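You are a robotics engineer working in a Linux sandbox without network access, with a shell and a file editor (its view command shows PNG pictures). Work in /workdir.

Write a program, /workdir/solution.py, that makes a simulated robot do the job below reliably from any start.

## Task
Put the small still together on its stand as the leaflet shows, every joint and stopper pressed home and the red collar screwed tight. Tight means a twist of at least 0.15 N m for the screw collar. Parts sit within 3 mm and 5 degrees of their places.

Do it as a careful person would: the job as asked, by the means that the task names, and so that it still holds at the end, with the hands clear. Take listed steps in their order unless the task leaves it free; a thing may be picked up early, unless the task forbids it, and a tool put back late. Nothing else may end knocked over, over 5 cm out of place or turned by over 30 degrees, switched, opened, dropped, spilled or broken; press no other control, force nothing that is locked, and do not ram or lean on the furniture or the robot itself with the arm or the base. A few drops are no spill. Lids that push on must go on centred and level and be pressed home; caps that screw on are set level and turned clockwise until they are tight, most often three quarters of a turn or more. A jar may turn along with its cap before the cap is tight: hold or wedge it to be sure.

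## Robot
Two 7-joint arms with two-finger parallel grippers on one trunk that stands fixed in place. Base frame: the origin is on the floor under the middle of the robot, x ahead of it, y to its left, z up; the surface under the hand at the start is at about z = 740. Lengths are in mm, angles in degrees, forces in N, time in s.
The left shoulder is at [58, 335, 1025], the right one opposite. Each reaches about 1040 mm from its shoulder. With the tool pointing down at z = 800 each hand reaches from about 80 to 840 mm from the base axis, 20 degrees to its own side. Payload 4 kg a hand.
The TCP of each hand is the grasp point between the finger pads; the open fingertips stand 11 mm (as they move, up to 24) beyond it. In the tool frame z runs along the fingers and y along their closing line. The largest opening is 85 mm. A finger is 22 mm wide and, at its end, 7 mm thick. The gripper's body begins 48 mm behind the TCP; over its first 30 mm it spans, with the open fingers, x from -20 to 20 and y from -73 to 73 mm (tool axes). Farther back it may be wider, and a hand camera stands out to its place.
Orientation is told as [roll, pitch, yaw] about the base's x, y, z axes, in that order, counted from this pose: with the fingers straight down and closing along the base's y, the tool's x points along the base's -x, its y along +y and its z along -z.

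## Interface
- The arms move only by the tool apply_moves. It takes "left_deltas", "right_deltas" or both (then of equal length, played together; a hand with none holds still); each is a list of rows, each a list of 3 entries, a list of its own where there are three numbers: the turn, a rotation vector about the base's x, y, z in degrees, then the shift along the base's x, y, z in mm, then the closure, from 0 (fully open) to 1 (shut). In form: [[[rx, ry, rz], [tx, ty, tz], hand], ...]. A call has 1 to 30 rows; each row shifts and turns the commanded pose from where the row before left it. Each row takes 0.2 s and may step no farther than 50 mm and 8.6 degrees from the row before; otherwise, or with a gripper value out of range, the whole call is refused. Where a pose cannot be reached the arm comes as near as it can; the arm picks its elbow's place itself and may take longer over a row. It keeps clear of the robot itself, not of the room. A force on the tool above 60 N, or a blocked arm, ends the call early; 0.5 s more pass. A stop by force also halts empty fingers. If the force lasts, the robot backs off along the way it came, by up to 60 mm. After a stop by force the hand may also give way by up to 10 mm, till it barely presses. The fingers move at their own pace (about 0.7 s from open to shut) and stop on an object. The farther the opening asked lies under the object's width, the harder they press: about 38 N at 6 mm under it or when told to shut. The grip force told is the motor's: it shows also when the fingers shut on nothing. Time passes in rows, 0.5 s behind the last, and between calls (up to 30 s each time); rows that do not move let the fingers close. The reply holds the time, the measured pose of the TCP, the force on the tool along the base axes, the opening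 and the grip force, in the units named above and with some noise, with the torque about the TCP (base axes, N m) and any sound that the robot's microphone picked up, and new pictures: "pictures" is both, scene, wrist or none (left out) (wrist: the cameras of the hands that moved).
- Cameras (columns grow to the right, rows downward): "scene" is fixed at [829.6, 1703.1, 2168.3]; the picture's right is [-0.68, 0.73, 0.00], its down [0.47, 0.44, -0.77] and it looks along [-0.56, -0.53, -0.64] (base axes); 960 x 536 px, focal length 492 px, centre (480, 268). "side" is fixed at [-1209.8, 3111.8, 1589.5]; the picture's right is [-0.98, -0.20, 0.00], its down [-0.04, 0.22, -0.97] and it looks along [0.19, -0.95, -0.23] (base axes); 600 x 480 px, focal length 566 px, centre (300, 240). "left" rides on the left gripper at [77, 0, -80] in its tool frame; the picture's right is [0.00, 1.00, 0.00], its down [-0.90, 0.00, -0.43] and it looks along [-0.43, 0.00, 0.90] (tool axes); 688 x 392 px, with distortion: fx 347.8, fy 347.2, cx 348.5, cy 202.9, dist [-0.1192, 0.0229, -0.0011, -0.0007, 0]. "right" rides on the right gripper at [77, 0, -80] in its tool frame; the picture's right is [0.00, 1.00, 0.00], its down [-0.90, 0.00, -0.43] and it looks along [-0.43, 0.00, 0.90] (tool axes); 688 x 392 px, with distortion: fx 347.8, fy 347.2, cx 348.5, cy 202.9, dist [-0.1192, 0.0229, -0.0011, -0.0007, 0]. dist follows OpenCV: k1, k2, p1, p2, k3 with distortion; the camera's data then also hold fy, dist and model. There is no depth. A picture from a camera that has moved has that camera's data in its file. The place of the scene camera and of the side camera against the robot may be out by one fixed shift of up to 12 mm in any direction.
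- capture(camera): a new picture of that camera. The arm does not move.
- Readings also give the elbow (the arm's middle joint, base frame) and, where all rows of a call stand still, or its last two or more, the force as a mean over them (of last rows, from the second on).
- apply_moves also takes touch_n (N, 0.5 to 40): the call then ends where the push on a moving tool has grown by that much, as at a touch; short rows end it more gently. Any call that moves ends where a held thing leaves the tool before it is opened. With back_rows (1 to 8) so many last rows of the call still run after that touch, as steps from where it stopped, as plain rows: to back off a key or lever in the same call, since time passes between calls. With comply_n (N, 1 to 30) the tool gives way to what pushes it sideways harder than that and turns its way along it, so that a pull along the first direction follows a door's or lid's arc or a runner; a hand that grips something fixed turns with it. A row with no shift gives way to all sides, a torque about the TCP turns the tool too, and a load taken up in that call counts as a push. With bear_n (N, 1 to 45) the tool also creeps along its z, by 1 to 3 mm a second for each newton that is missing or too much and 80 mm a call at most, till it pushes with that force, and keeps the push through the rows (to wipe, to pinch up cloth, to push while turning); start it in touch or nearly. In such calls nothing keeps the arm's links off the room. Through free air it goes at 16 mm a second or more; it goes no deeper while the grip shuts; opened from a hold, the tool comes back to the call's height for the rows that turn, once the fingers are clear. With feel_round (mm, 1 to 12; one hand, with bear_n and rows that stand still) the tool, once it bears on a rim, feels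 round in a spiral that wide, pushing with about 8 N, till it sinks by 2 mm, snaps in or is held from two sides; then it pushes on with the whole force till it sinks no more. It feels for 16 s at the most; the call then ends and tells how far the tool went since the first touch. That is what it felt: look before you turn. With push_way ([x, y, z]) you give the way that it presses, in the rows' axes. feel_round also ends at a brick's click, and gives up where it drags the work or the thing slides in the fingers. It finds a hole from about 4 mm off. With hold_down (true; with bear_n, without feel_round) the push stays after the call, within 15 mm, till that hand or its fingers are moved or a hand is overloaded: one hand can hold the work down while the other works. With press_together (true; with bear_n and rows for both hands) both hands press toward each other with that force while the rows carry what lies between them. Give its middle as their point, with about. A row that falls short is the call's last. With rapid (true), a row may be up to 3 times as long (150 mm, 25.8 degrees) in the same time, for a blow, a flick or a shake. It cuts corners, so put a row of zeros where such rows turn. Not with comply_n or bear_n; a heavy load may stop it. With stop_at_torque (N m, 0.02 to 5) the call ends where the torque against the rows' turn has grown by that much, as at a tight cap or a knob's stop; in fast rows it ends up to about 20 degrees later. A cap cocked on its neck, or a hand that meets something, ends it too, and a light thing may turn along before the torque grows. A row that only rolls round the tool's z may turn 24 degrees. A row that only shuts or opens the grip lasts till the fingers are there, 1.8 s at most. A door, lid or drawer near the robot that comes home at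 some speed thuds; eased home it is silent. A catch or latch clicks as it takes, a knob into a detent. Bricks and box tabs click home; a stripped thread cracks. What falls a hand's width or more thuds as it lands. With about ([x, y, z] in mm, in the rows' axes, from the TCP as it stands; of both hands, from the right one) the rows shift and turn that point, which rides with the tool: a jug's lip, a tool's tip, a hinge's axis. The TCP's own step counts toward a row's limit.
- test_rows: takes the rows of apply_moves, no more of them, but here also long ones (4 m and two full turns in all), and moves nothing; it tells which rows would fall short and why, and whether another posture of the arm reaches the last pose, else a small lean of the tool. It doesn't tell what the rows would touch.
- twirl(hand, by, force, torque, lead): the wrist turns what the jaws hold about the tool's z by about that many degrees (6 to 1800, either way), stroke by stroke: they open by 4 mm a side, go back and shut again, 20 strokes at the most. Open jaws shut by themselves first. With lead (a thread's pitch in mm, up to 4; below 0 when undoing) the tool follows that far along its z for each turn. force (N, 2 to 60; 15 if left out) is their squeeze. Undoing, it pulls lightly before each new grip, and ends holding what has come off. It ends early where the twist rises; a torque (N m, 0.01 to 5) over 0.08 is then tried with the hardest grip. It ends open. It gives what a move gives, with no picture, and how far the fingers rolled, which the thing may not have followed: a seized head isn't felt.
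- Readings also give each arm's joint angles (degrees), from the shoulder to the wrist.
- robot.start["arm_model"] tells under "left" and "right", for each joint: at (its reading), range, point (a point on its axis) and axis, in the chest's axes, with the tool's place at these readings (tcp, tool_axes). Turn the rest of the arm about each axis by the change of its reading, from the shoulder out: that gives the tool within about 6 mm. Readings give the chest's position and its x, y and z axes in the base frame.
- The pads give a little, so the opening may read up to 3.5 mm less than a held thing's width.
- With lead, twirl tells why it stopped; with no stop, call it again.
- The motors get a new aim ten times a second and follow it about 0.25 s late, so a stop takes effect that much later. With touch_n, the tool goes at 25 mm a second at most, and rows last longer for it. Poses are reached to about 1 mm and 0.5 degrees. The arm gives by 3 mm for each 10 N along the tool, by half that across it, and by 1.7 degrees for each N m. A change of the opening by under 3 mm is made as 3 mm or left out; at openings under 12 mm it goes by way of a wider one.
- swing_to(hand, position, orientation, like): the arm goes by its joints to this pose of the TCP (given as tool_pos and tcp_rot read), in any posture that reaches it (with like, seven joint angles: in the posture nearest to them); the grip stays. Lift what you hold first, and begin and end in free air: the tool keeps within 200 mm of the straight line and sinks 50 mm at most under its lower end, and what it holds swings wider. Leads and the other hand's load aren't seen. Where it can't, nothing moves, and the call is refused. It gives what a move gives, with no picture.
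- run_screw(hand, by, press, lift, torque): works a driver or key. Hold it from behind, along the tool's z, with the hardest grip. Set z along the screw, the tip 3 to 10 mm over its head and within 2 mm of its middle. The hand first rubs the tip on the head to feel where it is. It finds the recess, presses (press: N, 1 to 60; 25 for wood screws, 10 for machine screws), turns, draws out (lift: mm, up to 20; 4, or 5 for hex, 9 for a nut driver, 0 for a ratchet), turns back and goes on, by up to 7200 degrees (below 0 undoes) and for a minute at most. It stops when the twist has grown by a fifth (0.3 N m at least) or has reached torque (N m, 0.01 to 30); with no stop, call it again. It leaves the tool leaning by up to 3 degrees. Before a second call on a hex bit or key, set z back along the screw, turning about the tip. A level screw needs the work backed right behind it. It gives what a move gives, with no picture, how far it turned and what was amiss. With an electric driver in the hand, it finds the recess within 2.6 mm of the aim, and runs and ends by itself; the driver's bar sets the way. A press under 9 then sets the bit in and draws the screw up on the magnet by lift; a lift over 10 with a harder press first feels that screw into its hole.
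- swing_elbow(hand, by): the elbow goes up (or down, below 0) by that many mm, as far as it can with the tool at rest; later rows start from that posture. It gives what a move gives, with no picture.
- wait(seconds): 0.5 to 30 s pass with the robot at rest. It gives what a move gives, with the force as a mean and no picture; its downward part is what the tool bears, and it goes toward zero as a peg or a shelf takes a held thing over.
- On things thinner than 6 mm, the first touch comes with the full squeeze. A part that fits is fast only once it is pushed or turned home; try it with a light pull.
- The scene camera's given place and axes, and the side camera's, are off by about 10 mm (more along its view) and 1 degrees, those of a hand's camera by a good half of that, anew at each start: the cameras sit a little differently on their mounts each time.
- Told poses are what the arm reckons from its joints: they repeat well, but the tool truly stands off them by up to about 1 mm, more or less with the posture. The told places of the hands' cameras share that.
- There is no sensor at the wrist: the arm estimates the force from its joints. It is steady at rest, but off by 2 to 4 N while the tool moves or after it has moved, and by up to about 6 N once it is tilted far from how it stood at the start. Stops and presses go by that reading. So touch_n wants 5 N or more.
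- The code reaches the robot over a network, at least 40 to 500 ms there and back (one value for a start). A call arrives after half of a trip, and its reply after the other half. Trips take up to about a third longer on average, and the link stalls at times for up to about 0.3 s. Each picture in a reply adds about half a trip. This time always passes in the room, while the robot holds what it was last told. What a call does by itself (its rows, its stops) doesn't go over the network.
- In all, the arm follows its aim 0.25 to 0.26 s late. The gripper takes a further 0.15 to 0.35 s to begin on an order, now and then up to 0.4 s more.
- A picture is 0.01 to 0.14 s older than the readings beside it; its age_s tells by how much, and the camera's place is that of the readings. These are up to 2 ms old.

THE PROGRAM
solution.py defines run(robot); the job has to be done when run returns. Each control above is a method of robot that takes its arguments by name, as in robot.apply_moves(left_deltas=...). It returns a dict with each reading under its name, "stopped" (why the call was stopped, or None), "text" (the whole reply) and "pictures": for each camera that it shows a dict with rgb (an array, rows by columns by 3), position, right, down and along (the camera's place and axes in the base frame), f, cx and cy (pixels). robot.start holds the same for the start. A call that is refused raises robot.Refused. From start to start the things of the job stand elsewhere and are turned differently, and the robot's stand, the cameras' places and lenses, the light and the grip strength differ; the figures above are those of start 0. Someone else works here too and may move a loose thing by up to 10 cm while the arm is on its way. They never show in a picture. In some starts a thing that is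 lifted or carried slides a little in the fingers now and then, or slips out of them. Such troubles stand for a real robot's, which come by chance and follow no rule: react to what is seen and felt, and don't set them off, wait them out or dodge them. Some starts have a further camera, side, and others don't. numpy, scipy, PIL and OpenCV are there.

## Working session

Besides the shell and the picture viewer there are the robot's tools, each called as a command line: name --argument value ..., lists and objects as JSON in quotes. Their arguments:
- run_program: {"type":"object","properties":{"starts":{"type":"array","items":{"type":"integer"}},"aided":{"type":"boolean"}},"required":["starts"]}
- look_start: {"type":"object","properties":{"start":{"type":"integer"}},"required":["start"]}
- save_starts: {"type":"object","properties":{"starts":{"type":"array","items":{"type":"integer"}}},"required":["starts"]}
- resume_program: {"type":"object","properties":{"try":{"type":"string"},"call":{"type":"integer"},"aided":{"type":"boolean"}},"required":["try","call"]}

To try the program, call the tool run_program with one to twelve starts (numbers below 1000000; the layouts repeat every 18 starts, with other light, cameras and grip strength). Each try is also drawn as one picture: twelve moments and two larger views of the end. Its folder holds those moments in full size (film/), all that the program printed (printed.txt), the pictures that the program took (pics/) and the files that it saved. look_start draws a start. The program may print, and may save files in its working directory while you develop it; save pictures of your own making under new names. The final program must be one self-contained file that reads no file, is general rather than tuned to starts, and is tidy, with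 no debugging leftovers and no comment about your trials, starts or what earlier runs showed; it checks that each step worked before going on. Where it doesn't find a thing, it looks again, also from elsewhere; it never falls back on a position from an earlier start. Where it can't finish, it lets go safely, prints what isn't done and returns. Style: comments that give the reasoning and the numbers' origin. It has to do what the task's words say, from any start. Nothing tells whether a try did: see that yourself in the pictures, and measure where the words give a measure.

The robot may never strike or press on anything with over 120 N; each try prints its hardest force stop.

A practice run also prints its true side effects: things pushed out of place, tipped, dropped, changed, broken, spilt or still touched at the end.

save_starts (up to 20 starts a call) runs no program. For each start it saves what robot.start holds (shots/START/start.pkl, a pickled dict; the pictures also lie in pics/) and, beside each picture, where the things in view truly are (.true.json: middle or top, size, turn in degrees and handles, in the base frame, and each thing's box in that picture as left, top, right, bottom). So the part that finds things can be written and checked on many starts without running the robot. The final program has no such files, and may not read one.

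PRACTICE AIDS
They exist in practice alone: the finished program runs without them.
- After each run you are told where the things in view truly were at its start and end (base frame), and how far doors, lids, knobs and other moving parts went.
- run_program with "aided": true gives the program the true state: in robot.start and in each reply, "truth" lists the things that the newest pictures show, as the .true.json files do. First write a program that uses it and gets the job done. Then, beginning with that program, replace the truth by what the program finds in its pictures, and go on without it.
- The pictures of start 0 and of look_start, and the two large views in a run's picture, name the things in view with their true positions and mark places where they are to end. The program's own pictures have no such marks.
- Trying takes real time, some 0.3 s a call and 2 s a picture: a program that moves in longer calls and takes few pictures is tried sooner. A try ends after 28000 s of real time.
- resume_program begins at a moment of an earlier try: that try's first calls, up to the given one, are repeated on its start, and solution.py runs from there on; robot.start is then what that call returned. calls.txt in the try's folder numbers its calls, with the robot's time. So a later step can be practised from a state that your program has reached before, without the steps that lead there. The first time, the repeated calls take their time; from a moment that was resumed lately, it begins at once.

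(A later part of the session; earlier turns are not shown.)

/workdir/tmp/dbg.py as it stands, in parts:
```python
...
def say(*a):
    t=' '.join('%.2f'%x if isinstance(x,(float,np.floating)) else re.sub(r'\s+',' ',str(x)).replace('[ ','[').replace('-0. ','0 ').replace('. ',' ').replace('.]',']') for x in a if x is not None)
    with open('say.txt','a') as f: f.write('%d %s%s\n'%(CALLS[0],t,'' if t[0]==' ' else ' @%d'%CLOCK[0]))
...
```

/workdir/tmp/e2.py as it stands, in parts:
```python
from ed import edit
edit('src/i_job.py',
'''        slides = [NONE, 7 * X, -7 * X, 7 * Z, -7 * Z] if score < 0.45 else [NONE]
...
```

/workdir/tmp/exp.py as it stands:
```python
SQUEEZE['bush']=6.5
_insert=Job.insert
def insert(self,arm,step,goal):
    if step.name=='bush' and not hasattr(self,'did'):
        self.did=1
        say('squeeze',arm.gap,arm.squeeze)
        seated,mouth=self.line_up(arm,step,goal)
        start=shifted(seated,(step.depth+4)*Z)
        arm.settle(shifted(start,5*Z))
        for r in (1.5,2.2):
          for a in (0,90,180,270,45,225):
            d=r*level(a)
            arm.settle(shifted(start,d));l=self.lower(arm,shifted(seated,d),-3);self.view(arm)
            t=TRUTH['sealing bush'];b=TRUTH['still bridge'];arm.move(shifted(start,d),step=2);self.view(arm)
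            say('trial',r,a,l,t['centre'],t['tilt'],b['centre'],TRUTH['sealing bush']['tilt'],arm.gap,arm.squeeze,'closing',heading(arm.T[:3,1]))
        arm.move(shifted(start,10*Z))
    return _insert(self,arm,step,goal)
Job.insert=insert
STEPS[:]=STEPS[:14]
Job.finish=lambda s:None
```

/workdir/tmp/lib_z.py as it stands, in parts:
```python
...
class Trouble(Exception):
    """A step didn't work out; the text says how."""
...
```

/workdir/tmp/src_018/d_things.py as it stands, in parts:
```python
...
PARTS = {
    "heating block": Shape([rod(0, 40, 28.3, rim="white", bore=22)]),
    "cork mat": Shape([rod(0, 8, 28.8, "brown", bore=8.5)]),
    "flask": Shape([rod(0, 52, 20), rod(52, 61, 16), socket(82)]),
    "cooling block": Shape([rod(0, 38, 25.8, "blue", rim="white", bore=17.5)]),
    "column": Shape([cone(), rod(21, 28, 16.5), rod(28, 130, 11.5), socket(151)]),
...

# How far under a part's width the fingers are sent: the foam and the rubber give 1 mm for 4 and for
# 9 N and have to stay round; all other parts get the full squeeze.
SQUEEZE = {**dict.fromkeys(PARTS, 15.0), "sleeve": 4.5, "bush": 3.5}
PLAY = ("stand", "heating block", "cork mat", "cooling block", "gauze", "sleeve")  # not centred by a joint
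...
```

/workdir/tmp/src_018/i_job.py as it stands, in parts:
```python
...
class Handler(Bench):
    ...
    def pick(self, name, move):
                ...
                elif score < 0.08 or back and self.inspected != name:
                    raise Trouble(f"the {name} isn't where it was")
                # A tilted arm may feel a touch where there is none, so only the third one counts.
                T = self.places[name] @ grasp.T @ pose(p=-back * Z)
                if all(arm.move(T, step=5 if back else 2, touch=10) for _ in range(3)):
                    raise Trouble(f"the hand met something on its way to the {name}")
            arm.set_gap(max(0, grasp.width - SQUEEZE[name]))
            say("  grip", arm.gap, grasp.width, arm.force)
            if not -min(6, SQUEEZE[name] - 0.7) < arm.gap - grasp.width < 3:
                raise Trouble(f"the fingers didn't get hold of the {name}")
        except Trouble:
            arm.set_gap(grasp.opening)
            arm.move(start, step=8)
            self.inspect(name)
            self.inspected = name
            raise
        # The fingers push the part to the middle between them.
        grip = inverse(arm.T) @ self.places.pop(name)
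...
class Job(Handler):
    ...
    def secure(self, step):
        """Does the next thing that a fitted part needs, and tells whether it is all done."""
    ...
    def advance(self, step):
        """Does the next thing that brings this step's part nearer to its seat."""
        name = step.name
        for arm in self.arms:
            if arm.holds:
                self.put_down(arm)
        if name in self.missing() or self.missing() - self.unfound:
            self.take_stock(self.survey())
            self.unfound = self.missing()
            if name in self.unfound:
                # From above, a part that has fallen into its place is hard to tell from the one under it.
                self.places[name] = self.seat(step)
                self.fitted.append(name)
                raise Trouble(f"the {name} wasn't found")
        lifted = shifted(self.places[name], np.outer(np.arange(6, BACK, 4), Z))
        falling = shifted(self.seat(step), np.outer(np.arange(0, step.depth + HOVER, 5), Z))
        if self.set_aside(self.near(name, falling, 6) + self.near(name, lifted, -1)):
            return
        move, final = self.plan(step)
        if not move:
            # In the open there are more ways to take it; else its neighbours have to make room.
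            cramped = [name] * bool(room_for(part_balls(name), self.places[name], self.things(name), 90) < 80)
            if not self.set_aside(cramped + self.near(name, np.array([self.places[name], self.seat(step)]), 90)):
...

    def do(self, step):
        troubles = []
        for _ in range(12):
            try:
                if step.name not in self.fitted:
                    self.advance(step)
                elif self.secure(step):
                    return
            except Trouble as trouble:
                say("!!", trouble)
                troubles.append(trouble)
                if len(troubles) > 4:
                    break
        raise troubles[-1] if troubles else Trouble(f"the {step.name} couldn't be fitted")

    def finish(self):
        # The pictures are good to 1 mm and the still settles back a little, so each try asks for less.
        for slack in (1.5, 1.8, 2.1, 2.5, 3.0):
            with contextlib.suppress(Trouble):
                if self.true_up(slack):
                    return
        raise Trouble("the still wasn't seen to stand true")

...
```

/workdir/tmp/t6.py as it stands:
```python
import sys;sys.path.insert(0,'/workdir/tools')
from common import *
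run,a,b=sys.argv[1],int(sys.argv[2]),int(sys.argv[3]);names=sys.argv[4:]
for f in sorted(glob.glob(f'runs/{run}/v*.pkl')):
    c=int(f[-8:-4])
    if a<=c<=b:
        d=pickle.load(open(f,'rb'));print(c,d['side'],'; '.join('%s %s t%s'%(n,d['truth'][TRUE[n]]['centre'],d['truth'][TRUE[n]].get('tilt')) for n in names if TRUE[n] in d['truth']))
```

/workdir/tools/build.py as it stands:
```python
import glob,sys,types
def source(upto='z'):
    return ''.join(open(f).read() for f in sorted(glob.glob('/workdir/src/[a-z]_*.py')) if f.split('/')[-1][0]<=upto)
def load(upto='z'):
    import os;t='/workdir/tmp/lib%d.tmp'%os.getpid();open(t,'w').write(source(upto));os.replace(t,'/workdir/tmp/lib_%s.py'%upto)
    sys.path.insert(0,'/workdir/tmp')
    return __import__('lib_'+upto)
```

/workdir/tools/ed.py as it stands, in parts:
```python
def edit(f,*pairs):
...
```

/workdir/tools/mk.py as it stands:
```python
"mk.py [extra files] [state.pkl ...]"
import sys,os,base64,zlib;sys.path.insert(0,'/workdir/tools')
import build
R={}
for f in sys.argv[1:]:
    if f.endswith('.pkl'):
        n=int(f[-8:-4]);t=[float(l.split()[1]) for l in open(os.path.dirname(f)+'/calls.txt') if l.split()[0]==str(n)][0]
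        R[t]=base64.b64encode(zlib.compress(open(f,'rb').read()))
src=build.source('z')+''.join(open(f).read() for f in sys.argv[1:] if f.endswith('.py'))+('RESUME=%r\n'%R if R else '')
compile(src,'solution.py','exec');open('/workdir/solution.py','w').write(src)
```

resume_program --try "018_start78" --call 637 --aided true

```text
start 78: the program ran to its end; ended at 1477 s after 176 calls; force stops 0; side effects: none; picture: runs/019_start78/film.png
truly, at the start (base frame, mm): heating block middle [435.0, 56.0, 760.0], turned -132.0 degrees; boiling flask middle [513.0, 307.0, 781.0], turned 18.0 degrees; copper gauze roll middle [700.0, 372.0, 788.0], turned -80.0 degrees; lagging sleeve middle [805.0, 399.0, 772.0], turned 159.0 degrees; cork mat middle [520.0, -190.0, 744.0], turned 59.0 degrees; cooling block middle [433.0, -52.0, 759.0], turned -12.0 degrees; graduated receiver middle [478.0, -416.0, 774.0], turned 100.0 degrees; sealing bush middle [681.0, -198.0, 773.0], turned -84.0 degrees; stem thermometer middle [691.0, -298.0, 796.0], turned -84.0 degrees; fractionating column middle [649.0, 220.0, 755.0], turned -57.0 degrees; vent adaptor middle [633.0, -439.0, 751.0], turned -138.0 degrees; coil condenser middle [462.0, -274.0, 753.0], turned 143.0 degrees; drying tube middle [460.0, -176.0, 751.0], turned 39.0 degrees; vent plug middle [659.0, 3.0, 749.0], turned -165.0 degrees; still bridge middle [430.0, 189.0, 752.0], turned 148.0 degrees; screw collar middle [686.0, -248.0, 777.0], turned -84.0 degrees
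truly, at the end (base frame, mm): heating block middle [595.0, 122.0, 782.0], turned -132.0 degrees; boiling flask middle [595.0, 122.0, 817.0], turned 18.0 degrees; copper gauze roll middle [596.0, 121.0, 910.0], turned -102.0 degrees; lagging sleeve middle [596.0, 122.0, 897.0], turned 157.0 degrees; cork mat middle [595.0, 3.0, 766.0], turned 60.0 degrees; cooling block middle [595.0, 3.0, 789.0], turned -8.0 degrees; graduated receiver middle [595.0, 2.0, 818.0], turned 172.0 degrees; sealing bush middle [595.0, 121.0, 1041.0], turned -90.0 degrees; stem thermometer middle [692.0, -298.0, 796.0], turned -84.0 degrees; fractionating column middle [595.0, 122.0, 913.0], turned 104.0 degrees; vent adaptor middle [594.0, -19.0, 861.0], turned -93.0 degrees; coil condenser middle [602.0, 2.0, 926.0], turned -90.0 degrees; drying tube middle [593.0, -43.0, 907.0], turned -108.0 degrees; vent plug middle [591.0, -42.0, 949.0], turned -119.0 degrees; still bridge middle [595.0, 61.0, 1000.0], turned -90.0 degrees; screw collar middle [686.0, -248.0, 777.0], turned -84.0 degrees
The still is built.
cpu 16 calls 813 fitted 14
```

```bash
cd /workdir; grep -v "  low" runs/019_start78/say.txt | cut -c1-200 | tail -50
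```

```text
639 bush right True 6.23 [594.7 123.1 1034.5] 45.00 tilts 15.00 15.00 @1205
644  seen 0.74 [[-0.5 -0.2 0 ]] err[-0.5 0.5 0 ] t0
646  seen 0.71 [[0.2 -0.1 -0.1]] err[-0.4 0.3 -0.1] t0
648  grip 10.00 12.60 [-0.8 0.7 3.8]
655 squeeze 10.00 19.90 @1246
665  mouth 0.60 [-0.5 -0.6 0.4]
665  held 0.23 [0 0 0 -0.1 0 0 ] 0.38 [-10.7 10.4 0 -2 -0.6 1.1]
665  -> 0.25 err[-1.1 1.1 0 ] t8
675 trial 1.50 0 -0.49 [596.0, 122.0, 1042.0] 6 [596.0, 62.0, 1000.0] 6 9.60 19.30 closing -44.85 @1277
680 trial 1.50 90 -0.38 [595.0, 123.0, 1042.0] 6 [596.0, 63.0, 1000.0] 6 9.60 19.10 closing -44.85 @1283
687 trial 1.50 180 -0.39 [593.0, 121.0, 1042.0] 6 [595.0, 61.0, 1000.0] 5 9.60 19.40 closing -44.85 @1290
694 trial 1.50 270 -0.22 [594.0, 121.0, 1042.0] 5 [595.0, 61.0, 1000.0] 5 9.60 19.40 closing -44.88 @1297
701 trial 1.50 45 -0.40 [595.0, 123.0, 1042.0] 5 [595.0, 62.0, 1000.0] 5 9.60 19.30 closing -44.85 @1304
708 trial 1.50 225 -0.62 [594.0, 121.0, 1042.0] 5 [595.0, 62.0, 1000.0] 5 9.60 19.20 closing -44.88 @1311
715 trial 2.20 0 5.09 [598.0, 122.0, 1047.0] 4 [595.0, 62.0, 1000.0] 4 9.60 19.70 closing -44.80 @1318
722 trial 2.20 90 4.94 [595.0, 125.0, 1047.0] 4 [596.0, 62.0, 1000.0] 4 9.60 18.70 closing -44.77 @1324
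729 trial 2.20 180 4.99 [592.0, 122.0, 1047.0] 2 [595.0, 62.0, 1000.0] 2 9.60 19.10 closing -44.82 @1331
736 trial 2.20 270 -0.66 [595.0, 120.0, 1042.0] 2 [595.0, 61.0, 1000.0] 2 9.60 19.30 closing -45.30 @1338
743 trial 2.20 45 -0.43 [597.0, 124.0, 1042.0] 2 [596.0, 63.0, 1001.0] 1 9.60 18.90 closing -44.73 @1346
750 trial 2.20 225 5.18 [593.0, 120.0, 1047.0] 1 [595.0, 62.0, 1000.0] 2 9.60 18.50 closing -44.73 @1352
762  mouth 0.61 [0.2 -1 -0.3]
762  held 0.27 [0 0 0 -0.3 -1.2 -3.1] 0.36 [4.4 -4.5 0 -0.6 0.4 1.1]
762  -> 0.29 err[-1 -0.4 -3.6] t1
773  after 0.72 [-0.2 -2.1 1.1] 0.46 err[-0.4 1 1.6] t0
789  after 0.62 [0.7 -2.2 -0.4] 1.35 err[0.4 1 0.1] t0 0.56 10.17 err[0.4 1.3 1 ] t0
789  over left 4.36 8.00 1.82
809  press -0.9:6 -1.5:9 -2.0:12 -2.4:14 -3.0:16 -1.3:6 -0.9:5 -0.1:3 [-0.4 0 ]
809  pressed on -1.31
```

```bash
cd /workdir && timeout 100 python tmp/t6.py 018_start78 596 700 plug "drying tube" | head -30; awk '/^[0-9]+ plug (left|right) True/{p=1} /^[0-9]+ bush (left|right)/{p=0} p' runs/018_start78/say.txt | cut -c1-190;  timeout 100 python tmp/t6.py 019_start78 596 670 plug "drying tube" | head
```

```text
606 right plug [659.0, 3.0, 749.0] t90; drying tube [595.0, -43.0, 907.0] t0
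608 right plug [659.0, 3.0, 749.0] t90; drying tube [595.0, -43.0, 907.0] t0
616 right plug [595.0, -43.0, 965.0] t0; drying tube [595.0, -43.0, 907.0] t0
618 left plug [595.0, -43.0, 966.0] t0; drying tube [595.0, -42.0, 907.0] t0
623 left plug [595.0, -43.0, 966.0] t0; drying tube [595.0, -42.0, 907.0] t0
642 right plug [594.0, -43.0, 943.0] t1; drying tube [594.0, -43.0, 907.0] t1
644 right plug [594.0, -43.0, 943.0] t1; drying tube [594.0, -43.0, 907.0] t1
654 right plug [594.0, -43.0, 943.0] t1; drying tube [594.0, -43.0, 907.0] t1
657 left plug [594.0, -43.0, 943.0] t1; drying tube [594.0, -43.0, 907.0] t1
661 left plug [594.0, -43.0, 943.0] t1; drying tube [594.0, -43.0, 907.0] t1
671 right plug [594.0, -44.0, 943.0] t1; drying tube [594.0, -43.0, 907.0] t1
677 left plug [594.0, -44.0, 943.0] t1; drying tube [594.0, -43.0, 907.0] t1
683 left plug [594.0, -44.0, 943.0] t1; drying tube [594.0, -43.0, 907.0] t1
689 left plug [594.0, -44.0, 943.0] t1; drying tube [594.0, -43.0, 907.0] t1
699 left plug [594.0, -44.0, 943.0] t1; drying tube [594.0, -43.0, 907.0] t1
601 plug right True 6.40 [594.7 -41.9 930 ] 60.00 tilts 15.00 90.00 @1143
606  seen 0.64 [[-1.4 -0.5 0.2]] err[-1 0.7 -0.1] t90
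608  seen 0.65 [[-0.3 0.2 -0.1]] err[-1.3 0.8 -0.4] t90
610  grip 16.10 17.60 [1.2 1.6 0.1]
623  mouth 0.51 [-0.8 -0.9 1 ]
623  held 0.58 [0 0 0 0.2 -0.8 1.2] 0.60 [-2.5 0.5 0 0.1 -1.3 0.9]
623  -> 0.72 err[0.3 0.3 0.5] t0
630  low 5.51 [1 2.3 1.3]
633  note heard: snap
634  press -0.1:7 -0.8:10 -5.1:8 -4.9:3 [1.8 -0.4]
644 right plug [592.0, -42.0, 949.0] t13; drying tube [594.0, -43.0, 907.0] t1
646 right plug [592.0, -42.0, 949.0] t13; drying tube [594.0, -43.0, 907.0] t1
656 right plug [592.0, -42.0, 949.0] t13; drying tube [594.0, -43.0, 907.0] t1
659 left plug [592.0, -42.0, 949.0] t13; drying tube [594.0, -43.0, 907.0] t1
665 left plug [592.0, -42.0, 949.0] t13; drying tube [594.0, -43.0, 907.0] t1
```

```bash
cd /workdir && sed -i "s/SQUEEZE\['bush'\]=6.5/SQUEEZE['bush']=5.0/" tmp/exp.py && python tools/mk.py tmp/exp.py tmp/dbg.py runs/018_start78/s0637.pkl
```

```text
(no output)
```

resume_program --try "018_start78" --call 637 --aided true

```text
start 78: the program ran to its end; ended at 1500 s after 195 calls; force stops 0; side effects: none; picture: runs/020_start78/film.png
truly, at the start (base frame, mm): heating block middle [435.0, 56.0, 760.0], turned -132.0 degrees; boiling flask middle [513.0, 307.0, 781.0], turned 18.0 degrees; copper gauze roll middle [700.0, 372.0, 788.0], turned -80.0 degrees; lagging sleeve middle [805.0, 399.0, 772.0], turned 159.0 degrees; cork mat middle [520.0, -190.0, 744.0], turned 59.0 degrees; cooling block middle [433.0, -52.0, 759.0], turned -12.0 degrees; graduated receiver middle [478.0, -416.0, 774.0], turned 100.0 degrees; sealing bush middle [681.0, -198.0, 773.0], turned -84.0 degrees; stem thermometer middle [691.0, -298.0, 796.0], turned -84.0 degrees; fractionating column middle [649.0, 220.0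, 755.0], turned -57.0 degrees; vent adaptor middle [633.0, -439.0, 751.0], turned -138.0 degrees; coil condenser middle [462.0, -274.0, 753.0], turned 143.0 degrees; drying tube middle [460.0, -176.0, 751.0], turned 39.0 degrees; vent plug middle [659.0, 3.0, 749.0], turned -165.0 degrees; still bridge middle [430.0, 189.0, 752.0], turned 148.0 degrees; screw collar middle [686.0, -248.0, 777.0], turned -84.0 degrees
truly, at the end (base frame, mm): heating block middle [595.0, 123.0, 782.0], turned -132.0 degrees; boiling flask middle [595.0, 122.0, 817.0], turned 18.0 degrees; lagging sleeve middle [596.0, 122.0, 897.0], turned 157.0 degrees; cork mat middle [595.0, 3.0, 766.0], turned 60.0 degrees; cooling block middle [595.0, 3.0, 789.0], turned -8.0 degrees; graduated receiver middle [595.0, 3.0, 818.0], turned 173.0 degrees; sealing bush middle [595.0, 122.0, 1041.0], turned -69.0 degrees; stem thermometer middle [691.0, -298.0, 796.0], turned -84.0 degrees; fractionating column middle [595.0, 122.0, 913.0], turned 104.0 degrees; vent adaptor middle [594.0, -19.0, 861.0], turned -92.0 degrees; coil condenser middle [602.0, 2.0, 926.0], turned -89.0 degrees; drying tube middle [594.0, -43.0, 907.0], turned -107.0 degrees; vent plug middle [592.0, -42.0, 949.0], turned -118.0 degrees; still bridge middle [595.0, 62.0, 1000.0], turned -90.0 degrees; screw collar middle [686.0, -248.0, 777.0], turned -84.0 degrees; joint stopper middle [752.0, 128.0, 751.0], turned 161.0 degrees
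The still is built.
cpu 12 calls 832 fitted 14
```

```bash
cd /workdir; grep -v "  low" runs/020_start78/say.txt | cut -c1-200 | tail -50
```

```text
639 bush right True 6.23 [594.7 123.1 1034.5] 45.00 tilts 15.00 15.00 @1205
644  seen 0.74 [[-0.4 -0.3 -0.2]] err[-0.5 0.4 -0.2] t0
646  seen 0.74 [[0.2 -0.1 0 ]] err[-0.3 0.3 0 ] t0
648  grip 10.30 12.60 [-0.5 0.3 1.1]
655 squeeze 10.30 11.20 @1242
666  mouth 0.61 [-0.6 -0.6 0.2]
666  held 0.31 [0 0 0 -0.5 -0.4 0.4] 0.38 [-3.5 3.5 0 -0.8 -0.7 0.1]
666  -> 0.29 err[-0.6 0.3 1 ] t0
676 trial 1.50 0 5.63 [596.0, 122.0, 1047.0] 0 [595.0, 62.0, 1000.0] 0 10.30 11.50 closing -45.77 @1275
683 trial 1.50 90 4.77 [596.0, 124.0, 1047.0] 8 [595.0, 62.0, 1000.0] 7 10.00 11.60 closing -45.63 @1281
690 trial 1.50 180 -0.01 [594.0, 122.0, 1042.0] 7 [596.0, 62.0, 1000.0] 7 10.00 11.00 closing -45.03 @1289
697 trial 1.50 270 0.36 [597.0, 121.0, 1043.0] 8 [596.0, 62.0, 1000.0] 7 10.00 10.80 closing -45.30 @1296
704 trial 1.50 45 4.34 [598.0, 124.0, 1047.0] 8 [596.0, 62.0, 1000.0] 7 10.00 11.40 closing -45.80 @1303
711 trial 1.50 225 0.04 [595.0, 121.0, 1043.0] 8 [596.0, 62.0, 1000.0] 8 10.30 10.30 closing -45.73 @1311
718 trial 2.20 0 4.78 [598.0, 123.0, 1047.0] 8 [595.0, 62.0, 1000.0] 8 10.80 9.80 closing -45.25 @1318
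725 trial 2.20 90 4.14 [595.0, 125.0, 1047.0] 8 [595.0, 62.0, 1000.0] 8 10.30 10.40 closing -45.73 @1324
732 trial 2.20 180 0.27 [594.0, 122.0, 1043.0] 9 [595.0, 62.0, 1000.0] 8 10.30 10.30 closing -45.75 @1331
739 trial 2.20 270 0.12 [596.0, 121.0, 1043.0] 8 [596.0, 62.0, 1000.0] 8 10.30 9.60 closing -45.60 @1339
746 trial 2.20 45 4.13 [597.0, 124.0, 1047.0] 9 [595.0, 62.0, 1000.0] 8 10.30 10.10 closing -45.63 @1346
753 trial 2.20 225 0.17 [594.0, 120.0, 1043.0] 8 [595.0, 61.0, 1000.0] 8 10.30 11.90 closing -45.35 @1354
766  mouth 0.59 [-0.1 -0.1 0.1]
766  held 0.33 [0 -0.1 0 -0.3 0.1 1.4] 0.44 [1.7 -1.9 0 0 0.3 1.2]
766  -> 0.30 err[-0.1 1 1.4] t8
791  after 0.69 [-0.8 -0.1 1.3] 0.30 err[0 1 1.8] t0
808  after 0.61 [-0.3 -0.5 -0.3] 0.88 err[0.4 0.6 0.2] t0 0.59 4.16 err[0.5 0.5 0.5] t0
808  over left 4.24 8.00 2.65
828  press -1.2:6 -1.8:9 -2.3:13 -2.8:16 -3.2:17 -1.3:7 -0.8:6 [1.1 0.2]
828  pressed on -2.08
```

```bash
cd /workdir && diff -rq src tmp/src_018; PYTHONPATH=tools python - <<'E'
from ed import edit
edit('src/d_things.py',
'''# How far under a part's width the fingers are sent: the foam and the rubber give 1 mm for 4 and for
# 9 N and have to stay round; all other parts get the full squeeze.
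SQUEEZE = {**dict.fromkeys(PARTS, 15.0), "sleeve": 4.5, "bush": 3.5}''',
'''# How far under a part's width the fingers are sent. The foam has to stay round; the rubber gets 14 N, enough
# to keep it from tipping at a touch but too little to wring it askew; all other parts get the full squeeze.
SQUEEZE = {**dict.fromkeys(PARTS, 15.0), "sleeve": 4.5, "bush": 5.5}''')
edit('src/i_job.py',
'''            if not -min(6, SQUEEZE[name] - 0.7) < arm.gap - grasp.width < 3:
''',
'''            if not -6 < arm.gap - grasp.width < 3 or arm.squeeze < 2:
''',
'''            if name in self.unfound:
                # From above, a part that has fallen into its place is hard to tell from the one under it.
                self.places[name] = self.seat(step)
                self.fitted.append(name)
                raise Trouble(f"the {name} wasn't found")
''',
'''            if name in self.unfound:
                raise Trouble(f"the {name} wasn't found")
''',
('''    def do(self, step):''','''    def finish(self):'''),
'''    def attempt(self, step):
        """Advances a part that isn't fitted. From above, one that lies in or on its seat is hard to tell from the
        part under it; so where it was there, or is nowhere else, a trouble has it sought and felt for there next."""
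        name, seat = step.name, self.seat(step)
        there = name in self.places and np.linalg.norm((self.places[name] - seat)[:3, 3]) < 25
        try:
            self.advance(step)
        except Trouble:
            if (there or name in self.unfound) and name not in (*self.fitted, *(arm.holds for arm in self.arms)):
                self.places[name] = seat
                self.fitted.append(name)
            raise

    def do(self, step):
        troubles = []
        for _ in range(16):
            try:
                if step.name not in self.fitted:
                    self.attempt(step)
                elif self.secure(step):
                    return
            except Trouble as trouble:
                say("!!", trouble)
                troubles.append(trouble)
                if len(troubles) > 6:
                    break
        raise troubles[-1] if troubles else Trouble(f"the {step.name} couldn't be fitted")

''')
E
grep -n "unfound" src/*.py; grep -h "  grip" runs/018_*/say.txt | awk '{print $4}' | sort | uniq -c | head -40
```

```text
src/i_job.py:203:        self.unfound, self.home, self.placer = set(), set(), self.arms[0]  # placer: the arm last at the still
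src/i_job.py:571:        if name in self.missing() or self.missing() - self.unfound:
src/i_job.py:573:            self.unfound = self.missing()
src/i_job.py:574:            if name in self.unfound:
src/i_job.py:603:            if (there or name in self.unfound) and name not in (*self.fitted, *(arm.holds for arm in self.arms)):
     18 12.00
     15 12.60
     13 13.60
     18 17.60
      2 18
     10 22
     25 23.00
     32 24.60
     12 26
      1 30.80
     12 32.00
     12 40.00
     12 43.80
     12 5.40
     12 51.60
     12 56.60
     12 57.60
      1 [-0.1
      3 [-0.4
      1 [-0.5
      5 [-0.6
      2 [-0.7
      1 [-0.8
      1 [-0.9
      3 [-1
      2 [-1.1
      4 [-1.2
      1 [-1.3
      2 [-1.4
      2 [-1.5
      1 [-1.6
      2 [-1.7
      1 [-1.8
      2 [-1.9
      2 [-2
      2 [-2.2
      1 [-2.3
      1 [-2.4
      1 [-2.5
      1 [-2.7
```

```bash
cd /workdir && for d in runs/018_*; do echo "== $d"; grep -E "true up|FINISH|truth|turned|  still" $d/say.txt | cut -c1-230; done | head -120
```

```text
== runs/018_start72
1002  still 0.63 [2 -0.3 2.5] err[-0.2 -0.2 0.7] t0 0.50 [0.1 -1.6 -0.7] err[-0.1 -0.5 0.2] t1 0.79 [0.6 -2.1 1.1] err[-0.6 0 0.3] t1
1002  true up -1.83 1.89
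1027  still 0.61 [-1.6 -1.2 2 ] err[0.2 -0.1 0.1] t1 0.60 [-0.2 -1.6 -0.9] err[-0.4 -0.5 0 ] t1 0.80 [0.7 -2 0.9] err[-0.5 -1 0.1] t1
1027  true up -1.81 -1.41
1052  still 0.52 [-1 -1.8 1.4] err[-0.2 -1.7 -0.5] t1 0.28 [1.4 -1.4 -0.1] err[1.2 -0.3 0.8] t1 0.76 [1.2 -1.5 0.9] err[0 -0.4 0.2] t1
1052  true up -1.47 -2.40
1074  still 0.63 [-0.2 -0.8 1.9] err[-0.4 -0.7 0 ] t1 0.57 [-0.6 -1.5 -0.9] err[0.2 -0.4 0 ] t1 0.81 [0.8 -1.8 0.8] err[-0.4 -0.8 0.1] t1
1074  true up -1.66 0.42
1074 FINISHED @2238
1074 truth plug[0 -106 943] t1 stop[-1 -62 1017] t1 coll[1 58 1041] t1 ther[0 58 1055] t1 @2238
1082 turned 5 @2256
1095  still 0.66 [-4.7 -0.5 2.2] err[0.1 -0.4 0.4] t0 0.49 [-1.1 -1.4 -0.4] err[-0.3 -0.3 0.5] t1 0.77 [0.2 -1.8 1.1] err[-1 -0.7 0.4] t1
1095  true up -1.58 -3.60
1117  still 0.63 [0.3 -1.3 2.3] err[0.2 -0.3 0.5] t1 0.51 [-0.9 -1.4 -0.4] err[-0.1 -0.3 0.5] t1 0.81 [0.7 -1.8 1.1] err[-0.5 -0.7 0.4] t1
1117  true up -1.59 1.22
1144  still 0.60 [1 -2.5 1.7] err[-0.2 -1.4 -0.1] t1 0.31 [0.6 -1.4 0.5] err[0.4 -0.3 1.3] t1 0.78 [1 -1.9 0.9] err[0.8 -0.8 0.2] t1
1144  true up -1.63 0.37
== runs/018_start73
1101  still 0.64 [3.4 -1.3 2.2] err[-0.1 -0.2 -0.6] t2 0.69 [1 -3 -1.2] err[-0.4 0.1 -0.4] t1 0.76 [0.8 -3 0.7] err[0.4 0 0 ] t1
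1101  true up -3.00 2.31
1125  still 0.72 [-1.7 -0.2 2.7] err[-0.2 -0.1 -0.2] t2 0.49 [0.5 -1.5 -0.2] err[-1 -0.5 -0.3] t0 0.77 [0.4 -1.7 0.7] err[0 -0.7 0 ] t0
1125  true up -1.63 -2.19
1148  still 0.72 [0.5 -1.6 2.6] err[0 -0.5 0.7] t2 0.60 [0.6 -2.8 -0.9] err[-0.9 0.2 0 ] t1 0.75 [0.5 -3.2 0.9] err[0.1 -0.1 0.1] t1
1148  true up -3.02 -0.08
1177  still 0.61 [-0.3 -1 2.4] err[-0.7 0 0.5] t2 0.43 [-1.1 -2.5 -0.7] err[-1.5 -0.4 0.2] t1 0.78 [-0.6 -2.6 1 ] err[-1 -0.5 0.3] t1
1177  true up -2.54 0.75
1206  still 0.64 [-0.4 -0.7 2.6] err[-0.8 -0.6 -0.3] t2 0.41 [-0.6 -2 -0.7] err[-1 -1 0.2] t1 0.75 [-0.4 -2.6 1.1] err[-0.8 -0.6 0.4] t1
1206  true up -2.33 0.20
1206 FINISHED @2788
1206 truth plug[0 -105 944] t2 stop[0 -61 1017] t1 coll[0 58 1041] t1 ther[0 58 1055] t1 @2788
1217 turned -5 @2820
1229  still 0.73 [2.9 -0.7 2.5] err[-0.5 0.4 0.7] t2 0.60 [0.1 -1.8 -1.4] err[-0.4 -0.8 -0.5] t1 0.83 [-0.2 -2.2 0.7] err[-0.6 -0.2 0 ] t1
1229  true up -2.02 2.84
1248  still 0.73 [-1.6 -0.8 2.7] err[0 0.2 -0.1] t2 0.58 [-0.7 -2.2 -1.2] err[-0.1 -0.1 -0.3] t1 0.80 [0.1 -2.6 0.9] err[-0.3 -0.6 0.2] t1
1248  true up -2.41 -0.87
1277  still 0.60 [-2.3 -1.2 2.5] err[-0.8 -0.2 -0.4] t2 0.42 [-1.1 -2.5 -0.8] err[-0.6 -0.4 0.1] t1 0.77 [-0.5 -2.9 1 ] err[-0.9 0.1 0.3] t1
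1277  true up -2.70 -1.20
== runs/018_start74
960  still 0.60 [-0.5 -1.4 1.5] err[-0.6 0.8 -0.4] t0 0.56 [-0.5 -2.9 -1.9] err[-0.6 -0.6 -1 ] t1 0.77 [0.3 -3.4 -0.2] err[-0.8 -0.1 -1 ] t1
960  true up -3.13 0.03
981  still 0.59 [-0.2 -0.8 1.1] err[-0.3 0.5 -0.7] t0 0.40 [-0.7 -1.6 -1.8] err[-0.8 -0.3 -0.9] t1 0.78 [0.4 -1.8 -0.3] err[0.3 0.5 -1 ] t1
981  true up -1.71 0.47
981 FINISHED @2021
981 truth plug[0 -106 943] t0 stop[0 -61 1017] t1 coll[0 58 1041] t1 ther[0 58 1055] t1 @2021
993 turned -5 @2052
1005  still 0.63 [1.6 -1 1.2] err[0.5 0.3 -0.6] t0 0.58 [-0.6 -1.7 -1.7] err[0.3 -0.4 -0.8] t1 0.76 [0.7 -1.8 -0.2] err[0.6 0.5 -0.9] t1
1005  true up -1.75 2.20
1026  still 0.63 [-3.5 -0.3 1.9] err[-0.7 0 0.1] t0 0.60 [-1.5 -1.5 -1.5] err[-0.6 -0.3 -0.6] t1 0.78 [0.2 -2.2 0.1] err[-0.9 -1 -0.6] t1
1026  true up -1.88 -2.06
1047  still 0.64 [-1.5 -0.4 1.5] err[-0.6 -0.1 -0.4] t0 0.57 [-1.5 -1.6 -1.7] err[-0.6 -0.3 -0.8] t1 0.77 [0.8 -1.8 0 ] err[-0.3 0.5 -0.7] t1
1047  true up -1.69 0.04
== runs/018_start75
984  still 0.61 [0.3 -2 0.9] err[-0.3 -0.6 -0.9] t2 0.52 [0.4 -2 -1.6] err[-0.3 0.5 -0.7] t0 0.78 [-0.6 -1.9 0 ] err[-0.3 0.6 -0.7] t0
984  true up -1.93 -0.01
1008  still 0.70 [0.4 -1.8 0.9] err[-0.3 -0.4 -0.9] t2 0.45 [0.7 -1.4 -1.9] err[0 0.1 -1.1] t1 0.80 [-0.6 -2 0.1] err[-0.3 0.5 -0.6] t1
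1008  true up -1.68 -0.30
1008 FINISHED @2270
1008 truth plug[1 -106 943] t2 stop[1 -61 1017] t1 coll[0 58 1041] t1 ther[0 58 1055] t1 @2270
1017 turned -5 @2293
1027  still 0.71 [3.4 -1.7 1.3] err[-0.3 -0.3 -0.5] t2 0.69 [0.4 -1.5 -1.8] err[-0.3 -0.1 -0.9] t1 0.84 [-0.1 -1.9 0.1] err[0.3 0.6 -0.6] t1
1027  true up -1.71 3.00
1044  still 0.71 [-2.6 -1.8 1.1] err[-0.3 -0.4 -0.7] t2 0.67 [-0.7 -1.4 -1.7] err[-0.3 0.1 -0.8] t1 0.83 [-0.1 -1.6 0.1] err[0.2 -0.1 -0.6] t1
1044  true up -1.48 -1.99
1062  still 0.70 [0.6 -2.1 1.4] err[-0.1 -0.7 -0.4] t2 0.66 [-1 -1.8 -1.6] err[-0.7 0.7 -0.7] t1 0.81 [-0.3 -2.1 0.2] err[0 0.4 -0.5] t1
1062  true up -1.92 1.62
== runs/018_start77
874  still 0.69 [-0.4 -1.7 1.1] err[-1 0.6 -0.8] t1 0.64 [1.3 -2.8 -1.5] err[-0.3 0.5 -0.7] t1 0.76 [0.3 -3.5 0.3] err[-0.3 0.8 -0.4] t1
874  true up -3.18 -1.77
899  still 0.66 [-0.3 -2.1 1 ] err[-0.9 1.2 -0.9] t1 0.70 [-1 -3 -1.3] err[-0.5 0.4 -0.4] t0 0.78 [0.3 -3.3 0.5] err[-0.3 0 -0.2] t0
899  true up -3.15 0.67
928  still 0.62 [-1.3 -1.8 1.3] err[-0.9 0.5 -0.6] t1 0.40 [-1.8 -1.9 -0.7] err[-1.3 1.5 0.2] t1 0.75 [-0.7 -2.4 1.1] err[-1.3 0.9 0.4] t1
928  true up -2.14 0.50
949  still 0.70 [-1 -1.4 1.6] err[-0.6 0.9 -0.3] t1 0.43 [-0.3 -2.1 -0.6] err[-0.8 0.3 0.2] t1 0.74 [-0.7 -2.4 1 ] err[-1.3 1 0.3] t1
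949  true up -2.21 -0.71
949 FINISHED @2016
949 truth plug[-1 -106 943] t1 stop[0 -61 1017] t1 coll[0 58 1041] t1 ther[1 58 1055] t1 @2016
963 turned -5 @2052
976  still 0.72 [2.2 -1.2 1.1] err[-0.4 1.2 -0.8] t1 0.72 [-0.8 -1.8 -1.2] err[-1.4 0.5 -0.3] t1 0.79 [-0.6 -2.5 0.9] err[-1.2 0.8 0.2] t1
976  true up -2.19 3.01
996  still 0.66 [-3.4 -1.3 1.3] err[0 1 -0.6] t1 0.66 [-1.4 -1.9 -1.5] err[-1 0.5 -0.6] t1 0.80 [-0.2 -2.7 0.4] err[-0.8 0.7 -0.3] t1
996  true up -2.25 -1.93
1016  still 0.68 [-0.5 -1.9 1.2] err[-1.1 0.4 -0.6] t1 0.66 [-1.6 -1.8 -1.4] err[-1.2 0.5 -0.5] t1 0.75 [0.3 -3.2 0.4] err[-0.3 0.2 -0.3] t1
1016  true up -2.51 1.14
== runs/018_start78
== runs/018_start80
1278  still 0.47 [1.2 -0.6 2.9] err[2.9 0.5 1 ] t1 0.45 [0.7 -1.3 0.5] err[2.5 0.7 1.4] t1 0.74 [1.9 -2.1 1.9] err[2.7 -0.1 1.2] t1
1278  true up -1.70 0.47
1297  still 0.47 [1.8 -0.6 3 ] err[2.6 0.5 1.1] t1 0.37 [1.5 -0.6 0.4] err[3.2 0.5 1.3] t1 0.58 [2 -1.6 1.6] err[2.7 0.5 0.9] t1
1297  true up -1.08 0.37
1297 FINISHED @2666
1297 truth plug[0 -106 943] t1 stop[-1 -61 1017] t1 coll[0 58 1041] t1 ther[0 58 1055] t1 @2666
1306 turned 5 @2689
1319  still 0.54 [0.9 -0.5 2.6] err[2.7 0.5 0.8] t1 0.54 [3.4 -0.6 0.9] err[3.2 0.4 1.8] t1 0.80 [1.7 -1.8 1.8] err[2.5 0.3 1.1] t1
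1319  true up -1.21 -2.49
1339  still 0.44 [6.6 -0.5 0.2] err[2.4 0.6 -1.7] t1 0.48 [3.5 -1.4 0.8] err[2.3 0.7 1.7] t1 0.79 [2.3 -2.3 1.9] err[3 -0.3 1.2] t1
1339  true up -1.83 3.06
1359  still 0.45 [4.5 -0.2 0.8] err[2.3 0.8 -1.1] t1 0.53 [3.4 -1 0.7] err[3.2 1 1.6] t1 0.79 [1.9 -2.1 1.9] err[2.7 0 1.2] t1
1359  true up -1.55 1.12
== runs/018_start82
826  still 0.62 [2.6 -1.8 2.8] err[1.2 -0.6 0.9] t0 0.62 [0.5 -3.2 0.1] err[0.1 -1 1 ] t1 0.75 [1.1 -3.8 1.6] err[0.7 -0.6 0.9] t1
826  true up -3.52 2.08
850  still 0.63 [-2 -1.2 2.6] err[0.6 -1 0.7] t0 0.63 [0 -2.7 0.3] err[-0.4 -0.5 1.2] t0 0.78 [0.8 -3 1.1] err[0.4 -0.7 0.4] t0
850  true up -2.83 -1.98
874  still 0.57 [2.3 -3 2.2] err[0.8 -0.7 0.4] t1 0.64 [0.4 -3.4 0.1] err[-0.1 -1.1 1 ] t1 0.78 [0.8 -3.6 1.1] err[0.3 -1.3 0.4] t0
874  true up -3.47 1.86
901  still 0.69 [1.3 -1.1 2.5] err[-0.2 0.1 0.7] t0 0.54 [-0.6 -2.6 0.3] err[-0.1 -0.4 1.2] t1 0.73 [0 -3.4 1.1] err[0.5 -1.2 0.4] t1
901  true up -3.02 1.92
924  still 0.56 [1.7 -2.1 2.3] err[0.3 -0.9 0.4] t0 0.41 [0.1 -3 0.3] err[0.6 -0.7 1.2] t1 0.79 [0.7 -3.5 1.4] err[0.3 -1.3 0.6] t1
924  true up -3.23 1.65
932 FINISH the still wasn't seen to stand true @1977
932 truth plug[2 -106 943] t0 stop[0 -62 1017] t1 coll[1 58 1041] t1 ther[1 57 1055] t1 @1977
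944 turned 5 @2013
960  still 0.59 [-3.5 -1.9 2.4] err[1 -0.7 0.5] t1 0.64 [-0.2 -3.2 0.2] err[0.3 -0.9 1 ] t1 0.70 [0.4 -3.5 1.1] err[0.9 -1.2 0.4] t1
960  true up -3.32 -3.33
986  still 0.64 [3 -2.3 3.2] err[0.6 -1 1.3] t0 0.60 [0.4 -2.9 0.7] err[0 -0.7 1.6] t0 0.82 [0.3 -3.3 1.6] err[0.8 -1 0.9] t0
986  true up -3.09 2.60
1009  still 0.63 [-2.1 -2 2.8] err[0.5 -0.7 0.9] t0 0.62 [0.3 -3.1 0 ] err[-0.1 -0.9 0.8] t1 0.74 [0.4 -3.6 1.3] err[0.9 -1.4 0.6] t1
1009  true up -3.37 -2.39
== runs/018_start84
```

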